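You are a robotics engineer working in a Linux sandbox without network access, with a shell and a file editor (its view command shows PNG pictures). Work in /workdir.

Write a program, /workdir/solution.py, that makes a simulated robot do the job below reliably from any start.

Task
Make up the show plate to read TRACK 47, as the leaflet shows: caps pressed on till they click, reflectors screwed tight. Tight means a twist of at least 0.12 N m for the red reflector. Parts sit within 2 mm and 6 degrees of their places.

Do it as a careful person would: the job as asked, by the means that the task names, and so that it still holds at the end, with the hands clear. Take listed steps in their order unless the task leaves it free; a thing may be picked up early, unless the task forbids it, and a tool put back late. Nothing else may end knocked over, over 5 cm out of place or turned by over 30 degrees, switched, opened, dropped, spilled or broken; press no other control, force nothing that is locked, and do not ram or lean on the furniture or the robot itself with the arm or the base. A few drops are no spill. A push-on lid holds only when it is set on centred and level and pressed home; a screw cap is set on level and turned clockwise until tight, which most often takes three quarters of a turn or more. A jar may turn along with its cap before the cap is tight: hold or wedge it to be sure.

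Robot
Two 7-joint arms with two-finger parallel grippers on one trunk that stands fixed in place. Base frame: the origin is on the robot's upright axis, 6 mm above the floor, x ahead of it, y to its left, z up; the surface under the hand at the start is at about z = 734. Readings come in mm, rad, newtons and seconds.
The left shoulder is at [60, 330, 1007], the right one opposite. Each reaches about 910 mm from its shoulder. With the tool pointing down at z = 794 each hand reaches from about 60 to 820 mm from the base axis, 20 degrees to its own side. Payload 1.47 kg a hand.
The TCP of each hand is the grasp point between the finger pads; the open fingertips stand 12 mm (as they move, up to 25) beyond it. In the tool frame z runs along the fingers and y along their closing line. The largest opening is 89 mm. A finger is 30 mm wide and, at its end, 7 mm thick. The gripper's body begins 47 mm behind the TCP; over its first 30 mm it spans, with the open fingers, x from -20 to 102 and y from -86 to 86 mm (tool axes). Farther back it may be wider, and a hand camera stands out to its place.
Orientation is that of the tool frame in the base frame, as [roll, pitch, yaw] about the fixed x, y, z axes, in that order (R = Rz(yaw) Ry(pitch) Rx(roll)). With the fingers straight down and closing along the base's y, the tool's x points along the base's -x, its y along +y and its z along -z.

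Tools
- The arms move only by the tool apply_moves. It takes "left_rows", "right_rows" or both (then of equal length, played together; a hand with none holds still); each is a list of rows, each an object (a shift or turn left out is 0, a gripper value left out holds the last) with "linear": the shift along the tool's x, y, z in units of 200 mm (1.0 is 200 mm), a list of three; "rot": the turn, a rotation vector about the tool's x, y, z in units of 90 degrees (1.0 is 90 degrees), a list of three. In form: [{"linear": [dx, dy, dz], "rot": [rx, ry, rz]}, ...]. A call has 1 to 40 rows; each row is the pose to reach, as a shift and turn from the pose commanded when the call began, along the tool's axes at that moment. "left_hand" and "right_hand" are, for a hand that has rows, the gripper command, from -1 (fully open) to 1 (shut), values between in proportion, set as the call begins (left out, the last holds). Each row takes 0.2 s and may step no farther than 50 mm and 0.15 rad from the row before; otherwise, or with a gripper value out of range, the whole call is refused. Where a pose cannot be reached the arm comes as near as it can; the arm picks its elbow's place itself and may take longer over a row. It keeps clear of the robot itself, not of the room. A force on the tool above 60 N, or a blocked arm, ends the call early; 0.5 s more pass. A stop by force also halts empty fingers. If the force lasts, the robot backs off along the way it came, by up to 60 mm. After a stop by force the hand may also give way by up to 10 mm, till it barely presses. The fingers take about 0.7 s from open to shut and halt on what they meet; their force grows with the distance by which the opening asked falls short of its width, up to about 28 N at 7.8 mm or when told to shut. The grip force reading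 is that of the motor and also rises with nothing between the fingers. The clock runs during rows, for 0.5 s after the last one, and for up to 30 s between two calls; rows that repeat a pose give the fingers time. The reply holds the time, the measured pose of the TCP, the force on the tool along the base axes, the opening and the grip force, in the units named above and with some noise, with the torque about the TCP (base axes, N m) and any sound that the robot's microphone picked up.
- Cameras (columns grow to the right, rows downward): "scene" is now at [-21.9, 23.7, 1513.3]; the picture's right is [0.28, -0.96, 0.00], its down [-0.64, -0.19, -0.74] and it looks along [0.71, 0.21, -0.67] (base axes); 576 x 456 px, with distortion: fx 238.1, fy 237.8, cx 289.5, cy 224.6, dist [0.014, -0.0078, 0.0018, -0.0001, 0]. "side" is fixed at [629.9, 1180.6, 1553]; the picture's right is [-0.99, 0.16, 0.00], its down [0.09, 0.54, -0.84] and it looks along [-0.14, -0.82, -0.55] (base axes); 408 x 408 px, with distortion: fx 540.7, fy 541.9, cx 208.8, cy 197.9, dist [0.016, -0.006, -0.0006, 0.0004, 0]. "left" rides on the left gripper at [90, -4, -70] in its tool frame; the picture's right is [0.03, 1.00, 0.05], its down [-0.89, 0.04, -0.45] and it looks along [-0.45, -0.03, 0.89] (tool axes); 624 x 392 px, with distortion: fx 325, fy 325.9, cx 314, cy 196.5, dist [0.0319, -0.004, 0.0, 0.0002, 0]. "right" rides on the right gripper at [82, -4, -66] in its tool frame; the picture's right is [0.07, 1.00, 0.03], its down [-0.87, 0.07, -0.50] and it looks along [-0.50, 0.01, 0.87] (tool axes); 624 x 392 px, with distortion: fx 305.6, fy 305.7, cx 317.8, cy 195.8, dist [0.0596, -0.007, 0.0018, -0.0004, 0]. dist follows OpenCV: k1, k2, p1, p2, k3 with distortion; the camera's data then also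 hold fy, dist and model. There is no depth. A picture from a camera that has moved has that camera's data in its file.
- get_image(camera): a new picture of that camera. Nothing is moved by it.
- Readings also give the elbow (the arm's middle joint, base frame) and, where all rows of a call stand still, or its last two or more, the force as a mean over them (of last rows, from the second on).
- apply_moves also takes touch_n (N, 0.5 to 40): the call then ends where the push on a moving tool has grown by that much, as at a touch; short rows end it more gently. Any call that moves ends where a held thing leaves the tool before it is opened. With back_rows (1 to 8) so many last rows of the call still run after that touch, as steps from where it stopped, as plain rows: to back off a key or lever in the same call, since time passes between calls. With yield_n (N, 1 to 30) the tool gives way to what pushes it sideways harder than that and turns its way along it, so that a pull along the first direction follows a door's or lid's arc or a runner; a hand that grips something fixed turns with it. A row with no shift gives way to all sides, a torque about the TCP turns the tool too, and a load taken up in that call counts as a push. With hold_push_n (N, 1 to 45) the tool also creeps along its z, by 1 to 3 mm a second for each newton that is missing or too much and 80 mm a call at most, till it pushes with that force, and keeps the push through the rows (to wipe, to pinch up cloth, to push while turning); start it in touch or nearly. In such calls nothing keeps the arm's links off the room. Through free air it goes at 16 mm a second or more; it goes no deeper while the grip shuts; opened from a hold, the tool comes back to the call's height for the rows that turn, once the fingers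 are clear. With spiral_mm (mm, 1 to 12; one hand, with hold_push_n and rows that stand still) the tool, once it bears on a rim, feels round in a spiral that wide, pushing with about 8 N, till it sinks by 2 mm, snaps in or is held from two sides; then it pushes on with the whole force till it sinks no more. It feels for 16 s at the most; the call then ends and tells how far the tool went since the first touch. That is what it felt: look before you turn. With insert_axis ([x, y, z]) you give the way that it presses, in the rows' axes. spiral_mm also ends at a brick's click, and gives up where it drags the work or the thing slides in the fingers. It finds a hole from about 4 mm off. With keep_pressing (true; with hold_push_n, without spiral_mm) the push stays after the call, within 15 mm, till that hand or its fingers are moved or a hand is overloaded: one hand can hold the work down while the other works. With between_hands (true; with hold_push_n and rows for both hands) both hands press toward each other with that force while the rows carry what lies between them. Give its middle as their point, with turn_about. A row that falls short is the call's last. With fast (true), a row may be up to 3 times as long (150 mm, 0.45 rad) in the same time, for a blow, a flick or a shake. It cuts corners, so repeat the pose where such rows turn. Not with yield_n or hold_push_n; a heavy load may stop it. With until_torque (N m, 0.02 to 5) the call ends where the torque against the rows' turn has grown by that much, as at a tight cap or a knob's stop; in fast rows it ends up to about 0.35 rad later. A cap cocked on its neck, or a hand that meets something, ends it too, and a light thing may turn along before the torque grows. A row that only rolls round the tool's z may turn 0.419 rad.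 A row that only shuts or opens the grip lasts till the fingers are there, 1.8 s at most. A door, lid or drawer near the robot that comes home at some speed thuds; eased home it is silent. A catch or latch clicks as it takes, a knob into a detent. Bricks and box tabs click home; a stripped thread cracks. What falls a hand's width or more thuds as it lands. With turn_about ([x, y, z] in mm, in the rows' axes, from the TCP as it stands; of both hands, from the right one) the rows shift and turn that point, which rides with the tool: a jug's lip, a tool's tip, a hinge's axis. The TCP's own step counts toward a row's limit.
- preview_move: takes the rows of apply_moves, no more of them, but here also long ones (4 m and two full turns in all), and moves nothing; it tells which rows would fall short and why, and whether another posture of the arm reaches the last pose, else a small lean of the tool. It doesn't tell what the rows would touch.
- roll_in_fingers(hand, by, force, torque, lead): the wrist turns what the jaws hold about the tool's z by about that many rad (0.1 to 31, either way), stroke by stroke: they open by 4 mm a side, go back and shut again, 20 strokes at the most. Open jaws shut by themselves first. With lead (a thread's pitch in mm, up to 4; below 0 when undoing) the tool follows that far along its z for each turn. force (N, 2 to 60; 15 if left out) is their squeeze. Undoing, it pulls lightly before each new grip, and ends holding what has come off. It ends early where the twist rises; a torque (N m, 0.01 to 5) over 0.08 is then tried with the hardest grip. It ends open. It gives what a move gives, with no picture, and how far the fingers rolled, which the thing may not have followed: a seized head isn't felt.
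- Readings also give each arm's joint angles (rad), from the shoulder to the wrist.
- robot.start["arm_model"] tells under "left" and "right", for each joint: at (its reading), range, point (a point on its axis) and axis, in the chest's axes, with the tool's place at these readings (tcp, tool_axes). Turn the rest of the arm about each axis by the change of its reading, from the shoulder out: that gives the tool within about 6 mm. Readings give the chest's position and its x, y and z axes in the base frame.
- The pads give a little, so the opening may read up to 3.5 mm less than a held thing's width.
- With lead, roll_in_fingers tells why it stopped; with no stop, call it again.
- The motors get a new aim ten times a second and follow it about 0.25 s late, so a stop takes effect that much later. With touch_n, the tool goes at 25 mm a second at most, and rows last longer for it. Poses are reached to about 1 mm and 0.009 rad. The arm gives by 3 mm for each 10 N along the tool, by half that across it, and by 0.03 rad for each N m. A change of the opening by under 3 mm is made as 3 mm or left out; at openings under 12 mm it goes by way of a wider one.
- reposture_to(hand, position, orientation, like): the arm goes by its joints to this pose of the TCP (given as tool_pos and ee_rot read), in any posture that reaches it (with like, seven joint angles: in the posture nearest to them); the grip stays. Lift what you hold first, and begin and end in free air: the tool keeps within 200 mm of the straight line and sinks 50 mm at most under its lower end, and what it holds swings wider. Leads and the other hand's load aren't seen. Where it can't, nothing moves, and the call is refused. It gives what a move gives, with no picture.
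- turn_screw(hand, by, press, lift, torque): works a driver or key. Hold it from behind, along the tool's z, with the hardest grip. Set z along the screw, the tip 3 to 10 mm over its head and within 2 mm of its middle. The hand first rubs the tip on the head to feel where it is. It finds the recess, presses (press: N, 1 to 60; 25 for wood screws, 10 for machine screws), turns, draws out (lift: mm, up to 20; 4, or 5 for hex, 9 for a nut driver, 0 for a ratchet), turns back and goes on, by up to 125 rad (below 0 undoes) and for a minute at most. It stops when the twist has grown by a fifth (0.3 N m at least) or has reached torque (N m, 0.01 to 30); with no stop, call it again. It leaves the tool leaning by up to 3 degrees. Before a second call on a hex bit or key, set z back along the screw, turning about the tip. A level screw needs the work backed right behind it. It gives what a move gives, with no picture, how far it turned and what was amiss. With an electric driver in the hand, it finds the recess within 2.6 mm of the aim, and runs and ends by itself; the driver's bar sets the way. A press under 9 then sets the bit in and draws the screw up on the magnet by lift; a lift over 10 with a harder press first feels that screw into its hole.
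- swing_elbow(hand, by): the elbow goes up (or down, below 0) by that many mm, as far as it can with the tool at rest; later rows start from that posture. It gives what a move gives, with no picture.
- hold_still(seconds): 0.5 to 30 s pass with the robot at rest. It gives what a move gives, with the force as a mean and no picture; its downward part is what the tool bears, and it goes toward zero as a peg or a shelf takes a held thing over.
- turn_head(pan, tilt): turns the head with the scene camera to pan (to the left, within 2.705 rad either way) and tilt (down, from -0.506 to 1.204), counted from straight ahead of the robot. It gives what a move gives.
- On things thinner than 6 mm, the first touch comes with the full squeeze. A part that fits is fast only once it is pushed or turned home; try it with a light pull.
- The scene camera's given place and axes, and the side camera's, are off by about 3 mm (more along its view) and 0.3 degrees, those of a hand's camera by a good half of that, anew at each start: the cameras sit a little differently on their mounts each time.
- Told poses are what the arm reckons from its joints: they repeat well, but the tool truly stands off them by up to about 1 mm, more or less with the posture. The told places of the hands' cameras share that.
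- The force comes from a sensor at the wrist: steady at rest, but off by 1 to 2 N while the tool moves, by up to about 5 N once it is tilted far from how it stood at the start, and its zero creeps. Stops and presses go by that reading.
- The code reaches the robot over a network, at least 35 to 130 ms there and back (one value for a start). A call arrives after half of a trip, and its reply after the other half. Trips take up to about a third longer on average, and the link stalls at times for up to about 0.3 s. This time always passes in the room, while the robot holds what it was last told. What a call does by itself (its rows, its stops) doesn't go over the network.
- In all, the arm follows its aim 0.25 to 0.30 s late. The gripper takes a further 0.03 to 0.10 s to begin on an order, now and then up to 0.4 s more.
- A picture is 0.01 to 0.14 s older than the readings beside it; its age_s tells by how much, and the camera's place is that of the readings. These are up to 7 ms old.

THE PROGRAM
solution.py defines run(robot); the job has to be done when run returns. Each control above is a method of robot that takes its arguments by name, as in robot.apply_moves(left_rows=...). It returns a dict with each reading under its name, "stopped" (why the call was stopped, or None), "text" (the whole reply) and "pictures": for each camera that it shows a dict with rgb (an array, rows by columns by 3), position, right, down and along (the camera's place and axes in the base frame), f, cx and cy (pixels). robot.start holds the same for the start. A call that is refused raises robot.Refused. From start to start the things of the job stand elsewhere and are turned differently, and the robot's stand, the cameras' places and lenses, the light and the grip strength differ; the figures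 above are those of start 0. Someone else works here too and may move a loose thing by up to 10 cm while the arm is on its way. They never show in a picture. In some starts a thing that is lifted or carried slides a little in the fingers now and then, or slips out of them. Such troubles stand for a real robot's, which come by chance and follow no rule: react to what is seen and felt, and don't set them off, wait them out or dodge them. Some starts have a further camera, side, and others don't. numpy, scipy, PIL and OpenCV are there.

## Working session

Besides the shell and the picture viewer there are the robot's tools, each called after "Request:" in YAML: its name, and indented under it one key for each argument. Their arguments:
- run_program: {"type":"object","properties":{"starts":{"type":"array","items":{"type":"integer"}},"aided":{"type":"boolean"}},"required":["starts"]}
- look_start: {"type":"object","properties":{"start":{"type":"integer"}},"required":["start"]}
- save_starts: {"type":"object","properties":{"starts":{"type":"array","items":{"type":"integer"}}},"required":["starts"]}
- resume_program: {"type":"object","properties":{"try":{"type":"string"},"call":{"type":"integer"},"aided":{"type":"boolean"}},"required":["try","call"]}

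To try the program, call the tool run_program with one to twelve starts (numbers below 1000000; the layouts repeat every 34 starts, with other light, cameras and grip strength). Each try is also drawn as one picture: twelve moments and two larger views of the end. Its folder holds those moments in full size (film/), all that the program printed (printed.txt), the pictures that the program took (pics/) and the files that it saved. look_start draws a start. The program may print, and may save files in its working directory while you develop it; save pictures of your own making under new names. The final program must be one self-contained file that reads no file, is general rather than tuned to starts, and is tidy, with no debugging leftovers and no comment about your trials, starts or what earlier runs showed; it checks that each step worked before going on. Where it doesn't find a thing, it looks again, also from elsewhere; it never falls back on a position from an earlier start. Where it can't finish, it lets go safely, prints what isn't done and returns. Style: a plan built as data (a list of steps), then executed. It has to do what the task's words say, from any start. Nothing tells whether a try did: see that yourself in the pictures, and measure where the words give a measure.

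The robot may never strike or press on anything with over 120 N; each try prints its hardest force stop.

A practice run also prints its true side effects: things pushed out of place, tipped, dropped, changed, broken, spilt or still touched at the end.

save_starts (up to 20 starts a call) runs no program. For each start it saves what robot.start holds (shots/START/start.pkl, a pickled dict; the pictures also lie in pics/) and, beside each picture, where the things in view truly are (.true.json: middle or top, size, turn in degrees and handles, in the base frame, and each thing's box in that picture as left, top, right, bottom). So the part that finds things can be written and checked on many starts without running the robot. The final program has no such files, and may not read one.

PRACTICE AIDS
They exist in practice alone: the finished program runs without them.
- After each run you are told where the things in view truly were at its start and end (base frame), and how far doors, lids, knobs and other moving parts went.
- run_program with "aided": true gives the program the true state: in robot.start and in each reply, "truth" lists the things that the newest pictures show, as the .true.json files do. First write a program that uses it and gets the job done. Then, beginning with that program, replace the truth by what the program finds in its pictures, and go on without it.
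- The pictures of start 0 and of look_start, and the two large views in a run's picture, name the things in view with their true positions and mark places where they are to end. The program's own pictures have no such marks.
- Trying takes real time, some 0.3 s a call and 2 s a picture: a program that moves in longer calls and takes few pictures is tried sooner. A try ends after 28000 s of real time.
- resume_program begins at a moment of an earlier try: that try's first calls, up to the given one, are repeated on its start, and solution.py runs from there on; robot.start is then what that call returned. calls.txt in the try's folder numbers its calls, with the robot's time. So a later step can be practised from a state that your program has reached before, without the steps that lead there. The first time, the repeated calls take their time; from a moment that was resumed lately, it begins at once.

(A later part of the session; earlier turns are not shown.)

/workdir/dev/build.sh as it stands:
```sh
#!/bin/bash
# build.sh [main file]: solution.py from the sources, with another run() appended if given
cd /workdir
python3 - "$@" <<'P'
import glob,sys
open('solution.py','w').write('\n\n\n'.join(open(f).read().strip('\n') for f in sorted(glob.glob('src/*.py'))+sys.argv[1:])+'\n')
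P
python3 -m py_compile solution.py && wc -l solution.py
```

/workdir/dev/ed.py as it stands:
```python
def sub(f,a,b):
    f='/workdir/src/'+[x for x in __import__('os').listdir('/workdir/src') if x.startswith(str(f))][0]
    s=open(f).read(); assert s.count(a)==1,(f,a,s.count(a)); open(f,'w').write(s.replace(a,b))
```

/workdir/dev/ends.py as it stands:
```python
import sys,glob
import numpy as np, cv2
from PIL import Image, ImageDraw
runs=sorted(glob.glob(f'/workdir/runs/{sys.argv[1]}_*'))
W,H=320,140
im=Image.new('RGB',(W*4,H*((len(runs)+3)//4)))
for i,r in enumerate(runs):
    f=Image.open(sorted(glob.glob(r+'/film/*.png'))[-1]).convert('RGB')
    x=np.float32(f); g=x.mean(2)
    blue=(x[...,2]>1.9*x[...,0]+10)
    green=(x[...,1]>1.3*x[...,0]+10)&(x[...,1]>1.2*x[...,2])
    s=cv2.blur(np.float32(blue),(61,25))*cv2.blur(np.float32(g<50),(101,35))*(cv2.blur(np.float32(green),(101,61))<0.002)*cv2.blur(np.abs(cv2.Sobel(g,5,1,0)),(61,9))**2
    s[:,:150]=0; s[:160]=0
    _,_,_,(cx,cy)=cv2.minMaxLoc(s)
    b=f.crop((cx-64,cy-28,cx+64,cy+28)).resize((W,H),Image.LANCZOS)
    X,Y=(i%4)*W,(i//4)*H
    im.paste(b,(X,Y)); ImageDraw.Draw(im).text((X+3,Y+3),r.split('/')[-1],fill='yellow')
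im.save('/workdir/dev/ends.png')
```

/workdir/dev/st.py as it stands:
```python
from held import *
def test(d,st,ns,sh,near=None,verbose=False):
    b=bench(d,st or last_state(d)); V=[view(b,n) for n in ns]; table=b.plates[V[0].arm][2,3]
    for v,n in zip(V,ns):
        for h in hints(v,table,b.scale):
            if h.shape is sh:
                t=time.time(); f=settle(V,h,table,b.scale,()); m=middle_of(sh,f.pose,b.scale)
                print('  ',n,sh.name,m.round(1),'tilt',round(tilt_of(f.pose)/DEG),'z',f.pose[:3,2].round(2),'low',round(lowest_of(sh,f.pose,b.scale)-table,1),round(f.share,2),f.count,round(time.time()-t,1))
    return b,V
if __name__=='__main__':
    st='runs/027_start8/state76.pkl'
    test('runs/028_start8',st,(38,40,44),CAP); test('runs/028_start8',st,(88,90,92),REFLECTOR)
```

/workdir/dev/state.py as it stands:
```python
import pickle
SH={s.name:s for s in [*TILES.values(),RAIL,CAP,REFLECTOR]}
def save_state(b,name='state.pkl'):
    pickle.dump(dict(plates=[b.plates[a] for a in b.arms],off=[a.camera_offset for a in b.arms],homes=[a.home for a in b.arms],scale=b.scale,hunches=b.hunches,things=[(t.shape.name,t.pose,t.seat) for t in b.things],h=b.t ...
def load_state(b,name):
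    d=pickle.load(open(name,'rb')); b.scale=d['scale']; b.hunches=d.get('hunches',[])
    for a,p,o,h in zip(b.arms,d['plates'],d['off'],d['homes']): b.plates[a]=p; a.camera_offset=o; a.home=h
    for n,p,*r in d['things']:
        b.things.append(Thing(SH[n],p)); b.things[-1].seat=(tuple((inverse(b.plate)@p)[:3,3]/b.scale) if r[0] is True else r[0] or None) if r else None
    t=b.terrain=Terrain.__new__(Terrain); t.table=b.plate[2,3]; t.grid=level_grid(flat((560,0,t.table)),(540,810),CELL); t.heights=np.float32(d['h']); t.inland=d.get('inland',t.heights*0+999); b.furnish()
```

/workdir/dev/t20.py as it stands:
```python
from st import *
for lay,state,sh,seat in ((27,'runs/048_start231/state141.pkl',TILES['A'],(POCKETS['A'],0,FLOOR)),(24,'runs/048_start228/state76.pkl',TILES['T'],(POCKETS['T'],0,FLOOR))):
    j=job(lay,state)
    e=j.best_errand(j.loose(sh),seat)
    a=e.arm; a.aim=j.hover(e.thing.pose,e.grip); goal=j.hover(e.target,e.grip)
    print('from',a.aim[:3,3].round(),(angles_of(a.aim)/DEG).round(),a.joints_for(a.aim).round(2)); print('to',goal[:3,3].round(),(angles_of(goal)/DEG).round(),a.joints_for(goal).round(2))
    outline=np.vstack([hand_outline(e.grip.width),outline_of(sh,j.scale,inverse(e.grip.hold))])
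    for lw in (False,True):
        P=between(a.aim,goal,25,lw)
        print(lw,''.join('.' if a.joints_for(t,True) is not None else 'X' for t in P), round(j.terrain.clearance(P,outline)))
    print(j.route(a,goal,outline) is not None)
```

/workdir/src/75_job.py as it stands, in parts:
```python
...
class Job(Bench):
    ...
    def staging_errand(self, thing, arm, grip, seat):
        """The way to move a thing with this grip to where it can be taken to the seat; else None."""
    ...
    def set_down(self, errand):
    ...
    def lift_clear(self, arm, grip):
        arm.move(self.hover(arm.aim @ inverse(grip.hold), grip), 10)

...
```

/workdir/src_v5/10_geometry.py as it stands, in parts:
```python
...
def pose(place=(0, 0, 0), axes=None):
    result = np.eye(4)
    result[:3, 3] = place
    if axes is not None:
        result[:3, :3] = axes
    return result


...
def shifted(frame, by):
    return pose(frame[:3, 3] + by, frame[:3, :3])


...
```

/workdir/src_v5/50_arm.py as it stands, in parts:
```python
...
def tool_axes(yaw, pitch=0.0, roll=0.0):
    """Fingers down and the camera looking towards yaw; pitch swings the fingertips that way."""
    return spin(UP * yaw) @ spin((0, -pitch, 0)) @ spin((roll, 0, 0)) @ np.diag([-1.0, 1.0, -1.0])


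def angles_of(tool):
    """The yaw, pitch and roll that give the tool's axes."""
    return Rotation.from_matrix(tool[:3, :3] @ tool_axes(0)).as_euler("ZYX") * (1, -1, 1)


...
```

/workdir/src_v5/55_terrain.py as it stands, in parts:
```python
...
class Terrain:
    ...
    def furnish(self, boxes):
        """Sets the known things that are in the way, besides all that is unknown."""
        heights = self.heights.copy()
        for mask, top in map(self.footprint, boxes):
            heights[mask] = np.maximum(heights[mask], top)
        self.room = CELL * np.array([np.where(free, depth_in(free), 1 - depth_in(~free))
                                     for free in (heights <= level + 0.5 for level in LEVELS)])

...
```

```bash
cd /workdir/dev && python3 - <<'P'
from ed import sub
sub(70,'''        for pull, lift, long_way in itertools.product(pulls, (0, 40, 120), (False, True)):
            first, last = (shifted(end, (-back, 0, lift)) for end, back in zip((arm.aim, goal), pull))
''','''        for lean, pull, lift, long_way in itertools.product((1, 0), pulls, (0, 40, 120), (False, True)):
            first, last = (pose(end[:3, 3] + (-back, 0, lift), tool_axes(*angles_of(end) * (1, lean, lean)))
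                           for end, back in zip((arm.aim, goal), pull))
''')
sub(75,'''        for _ in range(3):
            with contextlib.suppress(Trouble):
                if arm.held:
                    self.lift_clear(arm, grip)
                    self.furnish(thing)
                    self.set_down(self.staging_errand(thing, arm, grip, errand.seat)
                                  or errand._replace(target=thing.pose))
''','''        for put_back in (False, False, True):
            with contextlib.suppress(Trouble):
                if arm.held:
                    self.lift_clear(arm, grip)
                    self.furnish(thing)
                    staging = None if put_back else self.staging_errand(thing, arm, grip, errand.seat)
                    self.set_down(staging or errand._replace(target=thing.pose))
''')
P
cd .. && dev/build.sh dev/state.py dev/dbg.py && python3 dev/t20.py; W=200 dev/E 048_start217 | grep -v "^ sight\|^ gap\|^ fit" | sed -n 1,60p
```

```text
1865 solution.py
from [653. 252. 819.] [-110.  -40.    0.] [ 0.35  0.63  0.    1.69 -0.86  1.02  2.09]
to [504. -36. 819.] [ 85. -40.   0.] [ 0.53  0.45  0.    2.02  1.15  0.69 -1.99]
False ......XXXXXXXXXXXXXXXXXXX.. 60
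True ........XXXXXXXXXX............. 54
True
from [812. 100. 803.] [141. -40.   0.] [ 0.27  0.98  0.    1.28  0.88  0.34 -1.  ]
to [477. -66. 803.] [-92. -40.  -0.] [ 0.94  1.07  0.    0.92 -0.41  1.72  2.53]
False .XXXXXX.............. 25
True ...........XXXXXXXXXXXXXXXXXXXXXXXX.. 18
True
== tile T (-89.85, 0, 6.1) call 77
 = take tile T left final [389.48 126.18 731.51] [0. 0. -149.5] grip [180. -0. 0.] [-9. 0. 28.] -> [616.16 144.07 737.47] [-0. -0. -84.7]
== tile R (-61.55, 0, 6.1) call 100
 = take tile R left final [634.07 264.98 731.51] [0. 0. -171.] grip [0. -0. 0.] [4. 0. 28.] -> [618.74 116.41 737.48] [-0. -0. -84.7]
== tile A (-33.25, 0, 6.1) call 123
 = take tile A left STAGE [729.3 430.47 731.51] [0. 0. -13.6] grip [90. 8. 0.] [-0. -15. 28.] -> [531.5 47.61 731.53] [-0. 0. 5.3]
!! TROUBLE the part slipped from the left hand 
 >look_about [697. 366. 773.]
 settle tile A [565.08 298.1 740.09] [-15.4 68.6 93.] low -5.3 share 0.65/101
 = found [('tile A', '[720.06 409.63 731.64] [0. 0. -12.8]')] glimpses []
 = take tile A left final [720.06 409.63 731.64] [0. 0. -12.8] grip [180. -0. 0.] [3. 0. 28.] -> [621.31 88.76 737.49] [-0. -0. -84.7]
== tile C (-4.95, 0, 6.1) call 171
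 = take tile C left final [475.97 323.24 731.51] [0. 0. -133.4] grip [180. -0. 0.] [3. 0. 28.] -> [623.89 61.1 737.5] [-0. -0. -84.7]
== tile K (23.35, 0, 6.1) call 196
 = take tile K left final [564.46 451.53 731.51] [0. 0. 170.1] grip [0. -0. 0.] [3. 0. 28.] -> [626.47 33.44 737.51] [-0. -0. -84.7]
!! TROUBLE the part slipped from the left hand 
 >look_about [627. 35. 774.]
 settle tile K [634.27 60.69 747.26] [0.3 4.6 -82.2] low 14.6 share 0.89/633
 = found [('tile K', '[634.27 60.69 747.27] [0.3 4.7 -82.2]')] glimpses []
 = take tile K left STAGE [634.27 60.69 747.27] [0.3 4.7 -82.2] grip [0. -0. 0.] [0. 0. 28.] -> [531.5 47.61 731.53] [-0. 0. 5.3]
 = take tile K left final [531.5 47.61 731.53] [-0. 0. 5.3] grip [180. -0. 0.] [3. 0. 28.] -> [626.47 33.44 737.51] [-0. -0. -84.7]
!! TROUBLE the part slipped from the left hand 
 >look_about [532. 48. 732.]
 settle tile K [534.4 47.13 731.15] [0. 0. 18.5] low -0.4 share 0.90/633
 = found [('tile K', '[534.4 47.14 731.15] [0. 0. 18.4]')] glimpses []
 = take tile K left final [534.4 47.14 731.15] [0. 0. 18.4] grip [180. -0. 0.] [3. 0. 28.] -> [626.47 33.44 737.51] [-0. -0. -84.7]
== tile 4 (61.55, 0, 6.1) call 279
 = take tile 4 left final [733.21 318.31 731.52] [0. 0. 141.] grip [180. -0. 0.] [-4. 0. 28.] -> [629.95 -3.89 737.52] [-0. -0. -84.7]
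== tile 7 (89.85, 0, 6.1) call 304
 = take tile 7 left final [409.82 346.38 731.51] [0. 0. 5.3] grip [180. -0. 0.] [9. 0. 28.] -> [632.52 -31.55 737.53] [-0. -0. -84.7]
== inspect tile call 327
== rail (0, 31.6, 9.7) call 336
 = take rail right final [588.9 -151.47 731.5] [0. 0. -16.8] grip [0. -0. 0.] [0. 0. 30.] -> [654.66 59.59 740.32] [-0. -0. -84.7]
== rail (0, -31.6, 9.7) call 361
 = take rail left STAGE [698.57 75.33 731.49] [0. 0. -84.] grip [0. 16. -6.] [44. 2. 31.] -> [531.5 47.61 731.53] [-0. -0. -84.7]
!! TROUBLE the part slipped from the left hand 
 >look_about [699. 76. 731.]
 settle rail [688.01 82.02 731.27] [0. 0. -81.7] low -0.2 share 1.00/445
 = found [('rail', '[688.01 82.02 731.27] [0. 0. -81.7]')] glimpses []
 = take rail left STAGE [688.01 82.02 731.27] [0. 0. -81.7] grip [180. -40. 11.] [83. 4. 32.] -> [531.5 47.61 731.53] [0. 0. 95.3]
!! TROUBLE the left hand finds no free way 
 >look_about [699. 158. 732.]
 settle rail [707.16 160.79 731.1] [0. 0. -86.7] low -0.4 share 1.00/421
 = found [('rail', '[707.16 160.8 731.1] [0. 0. -86.7]')] glimpses []
 = take rail left final [707.16 160.8 731.1] [0. 0. -86.7] grip [180. -0. 0.] [0. 0. 30.] -> [593.46 53.39 741.04] [-0. -0. -84.7]
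== inspect rail call 432
== cap (-78.15, 31.6, 20.3) call 441
 = take cap right STAGE [780.52 -12.6 731.51] [0. 0. 0.] grip [60. 24. -0.] [0. 0. 30.] -> [530.94 48.08 730.81] [-0. -0. -84.7]
 = take cap left final [530.94 48.08 730.81] [-0. -0. -84.7] grip [-120. -0. 0.] [0. 0. 29.] -> [648.11 135.52 751.41] [-0. -0. -84.7]
== cap (-78.15, -31.6, 20.3) call 497
 = take cap right final [531.72 -269.97 731.52] [0. 0. 0.] grip [165. -0. 0.] [0. 0. 29.] -> [585.79 130.23 750.7] [-0. 0. 50.3]
== cap (78.15, 31.6, 20.3) call 530
 = take cap right final [670.19 -230.5 731.52] [0. 0. 0.] grip [-165. -0. 0.] [0. 0. 29.] -> [661.77 -16.78 750.75] [-0. 0. 5.3]
== cap (78.15, -31.6, 20.3) call 563
 = take cap right STAGE [744.02 -93.97 731.51] [0. 0. 0.] grip [0. 8. 0.] [-3. 0. 28.] -> [530.94 48.08 730.81] [-0. -0. -84.7]
 = take cap right final [530.94 48.08 730.81] [-0. -0. -84.7] grip [-60. -0. 0.] [0. 0. 29.] -> [600. -22.52 750.75] [-0. -0. -84.7]
== reflector (-120.1, 0, 14.8) call 615
 = take reflector left final [453.99 44.8 731.51] [0. 0. 0.] grip [165. -0. 0.] [0. 0. 33.] -> [613.41 173.64 746.] [-0. 0. 5.3]
 REFL twist 0.33
== reflector (120.1, 0, 14.8) call 658
```

```bash
cd /workdir; python3 -c "
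import random; random.seed(5)
for r in range(4):
    L=list(range(34)); random.shuffle(L)
    print([34*random.randrange(30,29000)+l for l in L])
" | tee dev/startlists.txt
```

```text
[3001, 971864, 6957, 234375, 862914, 241089, 185809, 973003, 186500, 323325, 350440, 222602, 601772, 977110, 756226, 698122, 229190, 203411, 770457, 220366, 427985, 333895, 25035, 403413, 463255, 185943, 163356, 294923, 73600, 370750, 336762, 911677, 672950, 654040]
[914025, 515952, 384703, 572013, 396289, 585606, 280547, 865103, 516678, 121396, 658090, 834808, 871146, 889220, 410227, 958812, 330645, 41853, 483386, 102579, 233297, 380655, 572452, 681535, 405018, 166146, 379761, 308172, 783828, 608373, 103607, 349116, 765259, 353940]
[703348, 878948, 462078, 119846, 189100, 485149, 416593, 167288, 66470, 942161, 469648, 329470, 158320, 505881, 692219, 950536, 189625, 582821, 506306, 544867, 768467, 813758, 354961, 534746, 306337, 325259, 524731, 450896, 164243, 126416, 421042, 916883, 593447, 200891]
[516773, 322815, 910866, 558470, 722354, 751512, 889647, 398276, 388608, 306141, 718570, 386049, 823064, 923724, 456080, 391029, 940094, 193186, 970199, 966893, 767908, 502135, 406874, 373523, 578299, 159069, 590775, 186166, 222334, 933111, 404330, 952317, 532733, 316163]
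```

Request:
run_program:
  starts: [3001,971864,6957,234375,862914,241089,185809,973003,186500,323325,350440,222602]
  aided: false

```text
start 3001: the program ran to its end; ended at 1224 s after 671 calls; force stops 0; side effects: none; picture: runs/049_start3001/film.png
truly, at the start (base frame, mm): letter t tile middle [673.0, 186.0, 747.0], turned 129.0 degrees; letter r tile middle [480.0, 194.0, 747.0], turned 80.0 degrees; letter a tile middle [480.0, 78.0, 747.0], turned -149.0 degrees; letter c tile middle [475.0, 301.0, 747.0], turned -1.0 degrees; letter k tile middle [798.0, 262.0, 747.0], turned 100.0 degrees; figure four tile middle [540.0, 297.0, 747.0], turned -133.0 degrees; figure seven tile middle [716.0, 225.0, 747.0], turned 40.0 degrees; clamp rail middle [469.0, -126.0, 747.0], turned 62.0 degrees; clamp rail middle [741.0, 5.0, 747.0], turned 107.0 degrees; black push cap middle [765.0, -171.0, 748.0], turned -12.0 degrees; black push cap middle [730.0, -258.0, 748.0], turned 125.0 degrees; black push cap middle [617.0, -277.0, 748.0], turned -126.0 degrees; black push cap middle [461.0, -349.0, 748.0], turned -45.0 degrees; red reflector middle [670.0, -302.0, 751.0], turned -67.0 degrees; red reflector middle [759.0, -313.0, 751.0], turned 50.0 degrees; figure one tile middle [596.0, 203.0, 747.0], turned -53.0 degrees
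truly, at the end (base frame, mm): letter t tile middle [617.0, 16.0, 754.0], turned -85.0 degrees; letter r tile middle [619.0, -12.0, 754.0], turned -85.0 degrees; letter a tile middle [622.0, -40.0, 754.0], turned -85.0 degrees; letter c tile middle [624.0, -68.0, 754.0], turned -85.0 degrees; letter k tile middle [626.0, -96.0, 754.0], turned -85.0 degrees; figure four tile middle [630.0, -133.0, 754.0], turned -85.0 degrees; figure seven tile middle [632.0, -162.0, 754.0], turned -85.0 degrees; clamp rail middle [655.0, -70.0, 757.0], turned 95.0 degrees; clamp rail middle [594.0, -75.0, 757.0], turned 95.0 degrees; black push cap middle [600.0, -153.0, 769.0], turned -97.0 degrees; black push cap middle [587.0, 2.0, 769.0], turned 130.0 degrees; black push cap middle [662.0, -147.0, 769.0], turned -123.0 degrees; red reflector middle [635.0, -191.0, 765.0], turned 67.0 degrees; red reflector middle [615.0, 46.0, 765.0], turned 49.0 degrees; purple bolt pot middle [534.0, 372.0, 773.0], turned -129.0 degrees; blue bolt pot middle [621.0, 392.0, 773.0], turned 170.0 degrees
Done: the plate reads TRACK 47.

start 971864: the program ran to its end; ended at 1178 s after 646 calls; force stops 0; side effects: none; picture: runs/049_start971864/film.png
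truly, at the start (base frame, mm): letter t tile middle [569.0, 216.0, 753.0], turned -123.0 degrees; letter r tile middle [481.0, 84.0, 753.0], turned 103.0 degrees; letter a tile middle [706.0, 294.0, 753.0], turned 84.0 degrees; letter c tile middle [668.0, 377.0, 753.0], turned 31.0 degrees; letter k tile middle [424.0, 327.0, 753.0], turned -83.0 degrees; figure four tile middle [544.0, 424.0, 753.0], turned -54.0 degrees; figure seven tile middle [812.0, 302.0, 753.0], turned 45.0 degrees; clamp rail middle [661.0, -78.0, 753.0], turned -95.0 degrees; clamp rail middle [716.0, -2.0, 753.0], turned -103.0 degrees; black push cap middle [480.0, -73.0, 754.0], turned 107.0 degrees; black push cap middle [447.0, -20.0, 754.0], turned -146.0 degrees; black push cap middle [656.0, -306.0, 754.0], turned 27.0 degrees; black push cap middle [465.0, -251.0, 754.0], turned -133.0 degrees; red reflector middle [527.0, -189.0, 756.0], turned -95.0 degrees; red reflector middle [565.0, -336.0, 756.0], turned 48.0 degrees; figure one tile middle [523.0, 319.0, 753.0], turned -147.0 degrees
truly, at the end (base frame, mm): letter t tile middle [578.0, 95.0, 760.0], turned -91.0 degrees; letter r tile middle [578.0, 68.0, 760.0], turned -91.0 degrees; letter a tile middle [577.0, 40.0, 760.0], turned -91.0 degrees; letter c tile middle [577.0, 13.0, 760.0], turned -91.0 degrees; letter k tile middle [576.0, -14.0, 760.0], turned -91.0 degrees; figure four tile middle [576.0, -51.0, 760.0], turned -91.0 degrees; figure seven tile middle [575.0, -79.0, 760.0], turned -91.0 degrees; clamp rail middle [607.0, 8.0, 763.0], turned -91.0 degrees; clamp rail middle [546.0, 9.0, 763.0], turned -91.0 degrees; black push cap middle [548.0, 84.0, 774.0], turned 105.0 degrees; black push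 cap middle [608.0, 83.0, 774.0], turned -147.0 degrees; black push cap middle [546.0, -67.0, 774.0], turned 70.0 degrees; black push cap middle [606.0, -68.0, 774.0], turned -134.0 degrees; red reflector middle [579.0, 125.0, 771.0], turned -20.0 degrees; red reflector middle [575.0, -108.0, 771.0], turned -102.0 degrees; figure one tile middle [523.0, 319.0, 753.0], turned -147.0 degrees
Done: the plate reads TRACK 47.

start 6957: the program ran to its end; ended at 1159 s after 605 calls; force stops 0; side effects: none; picture: runs/049_start6957/film.png
truly, at the start (base frame, mm): letter t tile middle [423.0, 107.0, 751.0], turned -115.0 degrees; letter r tile middle [517.0, 368.0, 751.0], turned -179.0 degrees; letter a tile middle [688.0, 136.0, 751.0], turned -66.0 degrees; letter c tile middle [695.0, 377.0, 751.0], turned -102.0 degrees; letter k tile middle [625.0, 260.0, 751.0], turned -70.0 degrees; figure four tile middle [392.0, 275.0, 751.0], turned 158.0 degrees; figure seven tile middle [632.0, 189.0, 751.0], turned 90.0 degrees; clamp rail middle [407.0, -76.0, 751.0], turned -111.0 degrees; clamp rail middle [711.0, -19.0, 751.0], turned -81.0 degrees; black push cap middle [668.0, -217.0, 752.0], turned 63.0 degrees; black push cap middle [557.0, -381.0, 752.0], turned 25.0 degrees; black push cap middle [504.0, -147.0, 752.0], turned 53.0 degrees; black push cap middle [730.0, -236.0, 752.0], turned 144.0 degrees; red reflector middle [510.0, -284.0, 755.0], turned -7.0 degrees; red reflector middle [609.0, -241.0, 755.0], turned 108.0 degrees; show plate back middle [578.0, 12.0, 761.0], turned -92.0 degrees
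truly, at the end (base frame, mm): letter t tile middle [581.0, 100.0, 758.0], turned -92.0 degrees; letter r tile middle [581.0, 72.0, 758.0], turned -92.0 degrees; letter a tile middle [579.0, 44.0, 758.0], turned -92.0 degrees; letter c tile middle [578.0, 16.0, 758.0], turned -92.0 degrees; letter k tile middle [577.0, -12.0, 758.0], turned -92.0 degrees; figure four tile middle [576.0, -49.0, 758.0], turned -92.0 degrees; figure seven tile middle [575.0, -77.0, 758.0], turned -92.0 degrees; clamp rail middle [609.0, 10.0, 761.0], turned -92.0 degrees; clamp rail middle [547.0, 13.0, 761.0], turned -92.0 degrees; black push cap middle [606.0, -66.0, 773.0], turned 60.0 degrees; black push cap middle [612.0, 87.0, 773.0], turned 68.0 degrees; black push cap middle [550.0, 89.0, 773.0], turned -39.0 degrees; black push cap middle [545.0, -64.0, 773.0], turned -173.0 degrees; red reflector middle [582.0, 129.0, 769.0], turned 13.0 degrees; red reflector middle [574.0, -107.0, 769.0], turned -137.0 degrees; figure one tile middle [520.0, 289.0, 751.0], turned -55.0 degrees
Once more, since the reflector has moved.
Done: the plate reads TRACK 47.

start 234375: the program ran to its end; ended at 1208 s after 651 calls; force stops 0; side effects: none; picture: runs/049_start234375/film.png
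truly, at the start (base frame, mm): letter t tile middle [389.0, 126.0, 736.0], turned -150.0 degrees; letter r tile middle [634.0, 265.0, 736.0], turned -171.0 degrees; letter a tile middle [729.0, 431.0, 736.0], turned -14.0 degrees; letter c tile middle [476.0, 323.0, 736.0], turned -133.0 degrees; letter k tile middle [563.0, 452.0, 736.0], turned 170.0 degrees; figure four tile middle [733.0, 319.0, 736.0], turned 141.0 degrees; figure seven tile middle [410.0, 347.0, 736.0], turned 5.0 degrees; clamp rail middle [699.0, 75.0, 736.0], turned -84.0 degrees; clamp rail middle [590.0, -152.0, 736.0], turned 163.0 degrees; black push cap middle [781.0, -13.0, 737.0], turned 140.0 degrees; black push cap middle [744.0, -94.0, 737.0], turned 133.0 degrees; black push cap middle [532.0, -271.0, 737.0], turned -138.0 degrees; black push cap middle [671.0, -231.0, 737.0], turned -54.0 degrees; red reflector middle [454.0, 45.0, 740.0], turned -154.0 degrees; red reflector middle [472.0, -15.0, 740.0], turned 132.0 degrees; figure one tile middle [551.0, 297.0, 736.0], turned -75.0 degrees
truly, at the end (base frame, mm): letter t tile middle [617.0, 144.0, 743.0], turned -85.0 degrees; letter r tile middle [619.0, 116.0, 743.0], turned -85.0 degrees; letter a tile middle [622.0, 88.0, 743.0], turned -85.0 degrees; letter c tile middle [624.0, 60.0, 743.0], turned -85.0 degrees; letter k tile middle [627.0, 33.0, 743.0], turned -85.0 degrees; figure four tile middle [630.0, -4.0, 743.0], turned -85.0 degrees; figure seven tile middle [632.0, -32.0, 743.0], turned -85.0 degrees; clamp rail middle [594.0, 53.0, 746.0], turned -85.0 degrees; clamp rail middle [655.0, 58.0, 746.0], turned 95.0 degrees; black push cap middle [648.0, 135.0, 758.0], turned 55.0 degrees; black push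 cap middle [601.0, -23.0, 758.0], turned 48.0 degrees; black push cap middle [587.0, 130.0, 758.0], turned -88.0 degrees; black push cap middle [662.0, -18.0, 758.0], turned -49.0 degrees; red reflector middle [614.0, 174.0, 754.0], turned 85.0 degrees; red reflector middle [635.0, -61.0, 754.0], turned 12.0 degrees; figure one tile middle [551.0, 297.0, 736.0], turned -75.0 degrees
Done: the plate reads TRACK 47.

start 862914: the program ran to its end; ended at 1298 s after 686 calls; force stops 0; side effects: none; picture: runs/049_start862914/film.png
truly, at the start (base frame, mm): letter t tile middle [442.0, -84.0, 741.0], turned 179.0 degrees; letter r tile middle [742.0, 55.0, 741.0], turned -10.0 degrees; letter a tile middle [582.0, 213.0, 741.0], turned 30.0 degrees; letter c tile middle [694.0, 232.0, 741.0], turned 76.0 degrees; letter k tile middle [453.0, 48.0, 741.0], turned 37.0 degrees; figure four tile middle [740.0, -30.0, 741.0], turned -139.0 degrees; figure seven tile middle [647.0, 56.0, 741.0], turned -35.0 degrees; clamp rail middle [700.0, -522.0, 742.0], turned 131.0 degrees; clamp rail middle [496.0, -248.0, 742.0], turned -85.0 degrees; black push cap middle [725.0, -262.0, 742.0], turned -91.0 degrees; black push cap middle [473.0, -411.0, 742.0], turned 154.0 degrees; black push cap middle [692.0, -340.0, 742.0], turned 116.0 degrees; black push cap middle [445.0, -176.0, 742.0], turned -89.0 degrees; red reflector middle [780.0, -113.0, 745.0], turned 165.0 degrees; red reflector middle [764.0, -332.0, 745.0], turned 57.0 degrees; figure one tile middle [551.0, 122.0, 741.0], turned -96.0 degrees
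truly, at the end (base frame, mm): letter t tile middle [603.0, -88.0, 748.0], turned -86.0 degrees; letter r tile middle [605.0, -116.0, 748.0], turned -86.0 degrees; letter a tile middle [607.0, -145.0, 748.0], turned -86.0 degrees; letter c tile middle [610.0, -173.0, 748.0], turned -86.0 degrees; letter k tile middle [612.0, -201.0, 748.0], turned -86.0 degrees; figure four tile middle [615.0, -239.0, 748.0], turned -86.0 degrees; figure seven tile middle [617.0, -267.0, 748.0], turned -86.0 degrees; clamp rail middle [579.0, -180.0, 751.0], turned 95.0 degrees; clamp rail middle [642.0, -176.0, 751.0], turned -85.0 degrees; black push cap middle [573.0, -102.0, 763.0], turned -93.0 degrees; black push cap middle [647.0, -253.0, 763.0], turned 158.0 degrees; black push cap middle [585.0, -258.0, 763.0], turned 123.0 degrees; black push cap middle [635.0, -97.0, 763.0], turned -85.0 degrees; red reflector middle [619.0, -297.0, 760.0], turned 148.0 degrees; red reflector middle [601.0, -58.0, 760.0], turned 172.0 degrees; purple bolt pot middle [492.0, 306.0, 766.0], turned -156.0 degrees
Once more, since the part slipped from the right hand.
Done: the plate reads TRACK 47.

start 241089: the program ran to its end; ended at 1150 s after 631 calls; force stops 0; side effects: none; picture: runs/049_start241089/film.png
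truly, at the start (base frame, mm): letter t tile middle [625.0, 228.0, 739.0], turned -34.0 degrees; letter r tile middle [609.0, 360.0, 739.0], turned -133.0 degrees; letter a tile middle [431.0, 86.0, 739.0], turned 139.0 degrees; letter c tile middle [718.0, 346.0, 739.0], turned -99.0 degrees; letter k tile middle [404.0, 333.0, 739.0], turned -159.0 degrees; figure four tile middle [478.0, 36.0, 739.0], turned -155.0 degrees; figure seven tile middle [740.0, 143.0, 739.0], turned 133.0 degrees; clamp rail middle [685.0, 27.0, 739.0], turned 105.0 degrees; clamp rail middle [778.0, -59.0, 739.0], turned -88.0 degrees; black push cap middle [405.0, -141.0, 739.0], turned -143.0 degrees; black push cap middle [585.0, -240.0, 739.0], turned -8.0 degrees; black push cap middle [759.0, -246.0, 739.0], turned -77.0 degrees; black push cap middle [573.0, -306.0, 739.0], turned 60.0 degrees; red reflector middle [412.0, -96.0, 742.0], turned 97.0 degrees; red reflector middle [687.0, -170.0, 742.0], turned -2.0 degrees; show plate back middle [593.0, -35.0, 749.0], turned -90.0 degrees
truly, at the end (base frame, mm): letter t tile middle [594.0, 55.0, 745.0], turned -90.0 degrees; letter r tile middle [594.0, 26.0, 745.0], turned -91.0 degrees; letter a tile middle [593.0, -2.0, 745.0], turned -91.0 degrees; letter c tile middle [593.0, -30.0, 745.0], turned -90.0 degrees; letter k tile middle [593.0, -58.0, 745.0], turned -90.0 degrees; figure four tile middle [593.0, -96.0, 745.0], turned -90.0 degrees; figure seven tile middle [592.0, -125.0, 745.0], turned -90.0 degrees; clamp rail middle [624.0, -35.0, 748.0], turned 89.0 degrees; clamp rail middle [562.0, -35.0, 748.0], turned -90.0 degrees; black push cap middle [624.0, -113.0, 760.0], turned 172.0 degrees; black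 push cap middle [561.0, -112.0, 760.0], turned -77.0 degrees; red reflector middle [594.0, 85.0, 757.0], turned 110.0 degrees; red reflector middle [592.0, -154.0, 757.0], turned 12.0 degrees; purple bolt pot middle [540.0, 452.0, 762.0], turned -110.0 degrees; figure one tile middle [562.0, 184.0, 739.0], turned -111.0 degrees; blue bolt pot middle [623.0, 426.0, 762.0], turned 154.0 degrees
Done: the plate reads TRACK 47.

start 185809: the program ran to its end; ended at 1131 s after 630 calls; force stops 0; side effects: none; picture: runs/049_start185809/film.png
truly, at the start (base frame, mm): letter t tile middle [484.0, 116.0, 752.0], turned -45.0 degrees; letter r tile middle [830.0, 275.0, 752.0], turned -159.0 degrees; letter a tile middle [749.0, 46.0, 752.0], turned -46.0 degrees; letter c tile middle [573.0, 117.0, 752.0], turned -87.0 degrees; letter k tile middle [868.0, 150.0, 752.0], turned 75.0 degrees; figure four tile middle [700.0, 176.0, 752.0], turned 122.0 degrees; figure seven tile middle [495.0, -92.0, 752.0], turned -16.0 degrees; clamp rail middle [726.0, -189.0, 753.0], turned 86.0 degrees; clamp rail middle [777.0, -116.0, 753.0], turned -90.0 degrees; black push cap middle [641.0, -321.0, 753.0], turned 167.0 degrees; black push cap middle [619.0, -495.0, 753.0], turned -78.0 degrees; black push cap middle [698.0, -327.0, 753.0], turned 83.0 degrees; black push cap middle [426.0, -288.0, 753.0], turned 145.0 degrees; red reflector middle [635.0, -370.0, 756.0], turned 158.0 degrees; red reflector middle [573.0, -384.0, 756.0], turned 136.0 degrees; show plate back middle [634.0, -80.0, 763.0], turned -96.0 degrees
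truly, at the end (base frame, mm): letter t tile middle [644.0, 11.0, 759.0], turned -96.0 degrees; letter r tile middle [641.0, -18.0, 759.0], turned -96.0 degrees; letter a tile middle [638.0, -46.0, 759.0], turned -96.0 degrees; letter c tile middle [635.0, -75.0, 759.0], turned -96.0 degrees; letter k tile middle [632.0, -103.0, 759.0], turned -96.0 degrees; figure four tile middle [628.0, -142.0, 759.0], turned -96.0 degrees; figure seven tile middle [625.0, -170.0, 759.0], turned -96.0 degrees; clamp rail middle [666.0, -83.0, 763.0], turned 84.0 degrees; clamp rail middle [603.0, -76.0, 763.0], turned -96.0 degrees; black push cap middle [658.0, -161.0, 775.0], turned 116.0 degrees; black push cap middle [674.0, -4.0, 775.0], turned 121.0 degrees; black push cap middle [611.0, 3.0, 775.0], turned -177.0 degrees; red reflector middle [622.0, -200.0, 771.0], turned 74.0 degrees; red reflector middle [647.0, 41.0, 771.0], turned 53.0 degrees; purple bolt pot middle [609.0, 413.0, 774.0], turned -99.0 degrees; figure one tile middle [590.0, 192.0, 752.0], turned -84.0 degrees
Done: the plate reads TRACK 47.

start 973003: the program ran to its end; ended at 1306 s after 715 calls; force stops 0; side effects: none; picture: runs/049_start973003/film.png
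truly, at the start (base frame, mm): letter t tile middle [872.0, 251.0, 754.0], turned -1.0 degrees; letter r tile middle [724.0, 116.0, 754.0], turned -55.0 degrees; letter a tile middle [448.0, 24.0, 754.0], turned 5.0 degrees; letter c tile middle [530.0, -93.0, 754.0], turned 21.0 degrees; letter k tile middle [774.0, 166.0, 754.0], turned 93.0 degrees; figure four tile middle [650.0, 170.0, 754.0], turned -72.0 degrees; figure seven tile middle [365.0, 216.0, 754.0], turned 179.0 degrees; clamp rail middle [741.0, -112.0, 754.0], turned -106.0 degrees; clamp rail middle [805.0, -70.0, 754.0], turned 94.0 degrees; black push cap middle [683.0, -232.0, 755.0], turned -158.0 degrees; black push cap middle [774.0, -280.0, 755.0], turned 159.0 degrees; black push cap middle [493.0, -196.0, 755.0], turned 155.0 degrees; black push cap middle [752.0, -405.0, 755.0], turned -152.0 degrees; red reflector middle [714.0, -325.0, 757.0], turned -177.0 degrees; red reflector middle [475.0, -31.0, 757.0], turned 119.0 degrees; gold bolt pot middle [491.0, 497.0, 776.0], turned 49.0 degrees
truly, at the end (base frame, mm): letter t tile middle [619.0, 20.0, 760.0], turned -84.0 degrees; letter r tile middle [622.0, -7.0, 760.0], turned -84.0 degrees; letter a tile middle [624.0, -33.0, 760.0], turned -85.0 degrees; letter c tile middle [627.0, -60.0, 760.0], turned -84.0 degrees; letter k tile middle [630.0, -87.0, 760.0], turned -85.0 degrees; figure four tile middle [633.0, -123.0, 760.0], turned -84.0 degrees; figure seven tile middle [636.0, -150.0, 760.0], turned -84.0 degrees; clamp rail middle [657.0, -62.0, 763.0], turned -84.0 degrees; clamp rail middle [598.0, -67.0, 763.0], turned 95.0 degrees; black push cap middle [664.0, -136.0, 775.0], turned 163.0 degrees; black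 push cap middle [605.0, -142.0, 775.0], turned 74.0 degrees; black push cap middle [650.0, 12.0, 775.0], turned 160.0 degrees; black push cap middle [590.0, 6.0, 775.0], turned -102.0 degrees; red reflector middle [639.0, -178.0, 771.0], turned 2.0 degrees; red reflector middle [616.0, 49.0, 771.0], turned -63.0 degrees; blue bolt pot middle [566.0, 370.0, 776.0], turned 140.0 degrees
Once more, since the rail doesn't lie in its place.
Done: the plate reads TRACK 47.

start 186500: the program ran to its end; ended at 1289 s after 719 calls; force stops 1, the hardest at 60 N; side effects: none; picture: runs/049_start186500/film.png
truly, at the start (base frame, mm): letter t tile middle [683.0, 71.0, 750.0], turned 15.0 degrees; letter r tile middle [421.0, 205.0, 750.0], turned 60.0 degrees; letter a tile middle [439.0, -49.0, 750.0], turned -3.0 degrees; letter c tile middle [682.0, 160.0, 750.0], turned -67.0 degrees; letter k tile middle [513.0, -138.0, 750.0], turned 2.0 degrees; figure four tile middle [854.0, 221.0, 750.0], turned -169.0 degrees; figure seven tile middle [763.0, 188.0, 750.0], turned -45.0 degrees; clamp rail middle [742.0, -103.0, 750.0], turned -103.0 degrees; clamp rail middle [690.0, -419.0, 750.0], turned 71.0 degrees; black push cap middle [509.0, -324.0, 751.0], turned 55.0 degrees; black push cap middle [622.0, -491.0, 751.0], turned 3.0 degrees; black push cap middle [571.0, -459.0, 751.0], turned -140.0 degrees; black push cap middle [747.0, -264.0, 751.0], turned 4.0 degrees; red reflector middle [451.0, -179.0, 754.0], turned -128.0 degrees; red reflector middle [649.0, -318.0, 754.0], turned 32.0 degrees; figure one tile middle [550.0, 153.0, 750.0], turned -147.0 degrees
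truly, at the end (base frame, mm): letter t tile middle [617.0, -13.0, 757.0], turned -88.0 degrees; letter r tile middle [618.0, -42.0, 757.0], turned -88.0 degrees; letter a tile middle [618.0, -70.0, 757.0], turned -88.0 degrees; letter c tile middle [619.0, -98.0, 757.0], turned -88.0 degrees; letter k tile middle [620.0, -126.0, 757.0], turned -88.0 degrees; figure four tile middle [621.0, -164.0, 757.0], turned -88.0 degrees; figure seven tile middle [622.0, -193.0, 757.0], turned -88.0 degrees; clamp rail middle [588.0, -104.0, 760.0], turned -88.0 degrees; clamp rail middle [650.0, -102.0, 760.0], turned 92.0 degrees; black push cap middle [591.0, -182.0, 772.0], turned 57.0 degrees; black push cap middle [649.0, -24.0, 772.0], turned 50.0 degrees; black push cap middle [586.0, -26.0, 772.0], turned -94.0 degrees; black push cap middle [653.0, -180.0, 772.0], turned 5.0 degrees; red reflector middle [616.0, 17.0, 768.0], turned 85.0 degrees; red reflector middle [623.0, -223.0, 768.0], turned -118.0 degrees; purple bolt pot middle [575.0, 336.0, 775.0], turned -168.0 degrees
Once more, since the part slipped from the left hand.
Once more, since the part slipped from the left hand.
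Done: the plate reads TRACK 47.

start 323325: the program ran to its end; ended at 1417 s after 736 calls; force stops 0; side effects: none; picture: runs/049_start323325/film.png
truly, at the start (base frame, mm): letter t tile middle [708.0, 120.0, 741.0], turned -155.0 degrees; letter r tile middle [630.0, 114.0, 741.0], turned -80.0 degrees; letter a tile middle [831.0, 246.0, 741.0], turned 48.0 degrees; letter c tile middle [449.0, -35.0, 741.0], turned -144.0 degrees; letter k tile middle [523.0, 244.0, 741.0], turned -76.0 degrees; figure four tile middle [497.0, 185.0, 741.0], turned -1.0 degrees; figure seven tile middle [783.0, 150.0, 741.0], turned 111.0 degrees; clamp rail middle [457.0, -206.0, 741.0], turned -70.0 degrees; clamp rail middle [706.0, -71.0, 741.0], turned -92.0 degrees; black push cap middle [662.0, -227.0, 742.0], turned 146.0 degrees; black push cap middle [767.0, -204.0, 742.0], turned -106.0 degrees; black push cap middle [597.0, -242.0, 742.0], turned -54.0 degrees; black push cap middle [555.0, -258.0, 742.0], turned 50.0 degrees; red reflector middle [733.0, -242.0, 745.0], turned 17.0 degrees; red reflector middle [482.0, -121.0, 745.0], turned 26.0 degrees; figure one tile middle [643.0, 207.0, 741.0], turned -88.0 degrees
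truly, at the end (base frame, mm): letter t tile middle [613.0, 13.0, 748.0], turned -96.0 degrees; letter r tile middle [610.0, -14.0, 748.0], turned -96.0 degrees; letter a tile middle [607.0, -40.0, 748.0], turned -96.0 degrees; letter c tile middle [605.0, -67.0, 748.0], turned -96.0 degrees; letter k tile middle [602.0, -94.0, 748.0], turned -96.0 degrees; figure four tile middle [598.0, -130.0, 748.0], turned -96.0 degrees; figure seven tile middle [595.0, -156.0, 748.0], turned -96.0 degrees; clamp rail middle [575.0, -68.0, 751.0], turned -96.0 degrees; clamp rail middle [633.0, -75.0, 751.0], turned -96.0 degrees; black push cap middle [582.0, 5.0, 762.0], turned -176.0 degrees; black push cap middle [566.0, -142.0, 762.0], turned 154.0 degrees; black push cap middle [625.0, -148.0, 762.0], turned -105.0 degrees; black push cap middle [641.0, -1.0, 762.0], turned 88.0 degrees; red reflector middle [591.0, -185.0, 759.0], turned -158.0 degrees; red reflector middle [616.0, 42.0, 759.0], turned 74.0 degrees; purple bolt pot middle [627.0, 400.0, 763.0], turned -95.0 degrees
Once more, since the part slipped from the left hand.
Once more, since the part slipped from the right hand.
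Done: the plate reads TRACK 47.

start 350440: the program ran to its end; ended at 1166 s after 624 calls; force stops 0; side effects: none; picture: runs/049_start350440/film.png
truly, at the start (base frame, mm): letter t tile middle [709.0, 329.0, 746.0], turned 116.0 degrees; letter r tile middle [552.0, 407.0, 746.0], turned -168.0 degrees; letter a tile middle [716.0, 230.0, 746.0], turned 23.0 degrees; letter c tile middle [772.0, 336.0, 746.0], turned -171.0 degrees; letter k tile middle [397.0, 139.0, 746.0], turned -173.0 degrees; figure four tile middle [372.0, 272.0, 746.0], turned -77.0 degrees; figure seven tile middle [721.0, 437.0, 746.0], turned 177.0 degrees; clamp rail middle [461.0, 4.0, 747.0], turned -100.0 degrees; clamp rail middle [675.0, 55.0, 747.0], turned -109.0 degrees; black push cap middle [556.0, -194.0, 747.0], turned 111.0 degrees; black push cap middle [399.0, -95.0, 747.0], turned 168.0 degrees; black push cap middle [727.0, -140.0, 747.0], turned 139.0 degrees; black push cap middle [593.0, -318.0, 747.0], turned 14.0 degrees; red reflector middle [409.0, -150.0, 750.0], turned 175.0 degrees; red reflector middle [626.0, -265.0, 750.0], turned -124.0 degrees; figure one tile middle [485.0, 345.0, 746.0], turned -130.0 degrees
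truly, at the end (base frame, mm): letter t tile middle [569.0, 129.0, 753.0], turned -88.0 degrees; letter r tile middle [570.0, 101.0, 753.0], turned -88.0 degrees; letter a tile middle [571.0, 72.0, 753.0], turned -88.0 degrees; letter c tile middle [572.0, 44.0, 753.0], turned -88.0 degrees; letter k tile middle [573.0, 16.0, 753.0], turned -88.0 degrees; figure four tile middle [574.0, -22.0, 753.0], turned -88.0 degrees; figure seven tile middle [575.0, -50.0, 753.0], turned -88.0 degrees; clamp rail middle [603.0, 41.0, 756.0], turned -88.0 degrees; clamp rail middle [541.0, 39.0, 756.0], turned -88.0 degrees; black push cap middle [538.0, 116.0, 768.0], turned 24.0 degrees; black push cap middle [601.0, 118.0, 768.0], turned -145.0 degrees; black push cap middle [544.0, -39.0, 768.0], turned 51.0 degrees; black push cap middle [606.0, -37.0, 768.0], turned 61.0 degrees; red reflector middle [568.0, 159.0, 765.0], turned -136.0 degrees; red reflector middle [577.0, -80.0, 765.0], turned -74.0 degrees; figure one tile middle [485.0, 345.0, 746.0], turned -130.0 degrees
Once more, since the tile T has moved.
Done: the plate reads TRACK 47.

start 222602: the program ran to its end; ended at 1206 s after 640 calls; force stops 0; side effects: none; picture: runs/049_start222602/film.png
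truly, at the start (base frame, mm): letter t tile middle [460.0, 150.0, 746.0], turned -42.0 degrees; letter r tile middle [691.0, 156.0, 746.0], turned 121.0 degrees; letter a tile middle [691.0, 310.0, 746.0], turned -3.0 degrees; letter c tile middle [736.0, 116.0, 746.0], turned -119.0 degrees; letter k tile middle [524.0, 308.0, 746.0], turned -36.0 degrees; figure four tile middle [770.0, -2.0, 746.0], turned -160.0 degrees; figure seven tile middle [859.0, 164.0, 746.0], turned -162.0 degrees; clamp rail middle [543.0, -125.0, 746.0], turned 85.0 degrees; clamp rail middle [768.0, -160.0, 746.0], turned -56.0 degrees; black push cap middle [609.0, -323.0, 747.0], turned -5.0 degrees; black push cap middle [713.0, -443.0, 747.0], turned 41.0 degrees; red reflector middle [699.0, -377.0, 750.0], turned 106.0 degrees; red reflector middle [669.0, -473.0, 750.0], turned 131.0 degrees; figure one tile middle [575.0, 123.0, 746.0], turned -129.0 degrees; show plate back middle [636.0, -108.0, 756.0], turned -89.0 degrees; purple bolt pot middle [588.0, 350.0, 768.0], turned -120.0 degrees
truly, at the end (base frame, mm): letter t tile middle [635.0, -18.0, 753.0], turned -89.0 degrees; letter r tile middle [635.0, -46.0, 753.0], turned -89.0 degrees; letter a tile middle [636.0, -74.0, 753.0], turned -90.0 degrees; letter c tile middle [636.0, -103.0, 753.0], turned -90.0 degrees; letter k tile middle [636.0, -131.0, 753.0], turned -89.0 degrees; figure four tile middle [637.0, -169.0, 753.0], turned -89.0 degrees; figure seven tile middle [637.0, -197.0, 753.0], turned -89.0 degrees; clamp rail middle [667.0, -107.0, 756.0], turned 91.0 degrees; clamp rail middle [605.0, -108.0, 756.0], turned -89.0 degrees; black push cap middle [604.0, -30.0, 768.0], turned 40.0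 degrees; black push cap middle [606.0, -186.0, 768.0], turned 42.0 degrees; red reflector middle [635.0, 12.0, 764.0], turned -140.0 degrees; red reflector middle [637.0, -228.0, 764.0], turned -115.0 degrees; purple bolt pot middle [588.0, 350.0, 768.0], turned -120.0 degrees; gold bolt pot middle [539.0, 457.0, 768.0], turned 36.0 degrees; blue bolt pot middle [621.0, 422.0, 768.0], turned 101.0 degrees
Done: the plate reads TRACK 47.
```

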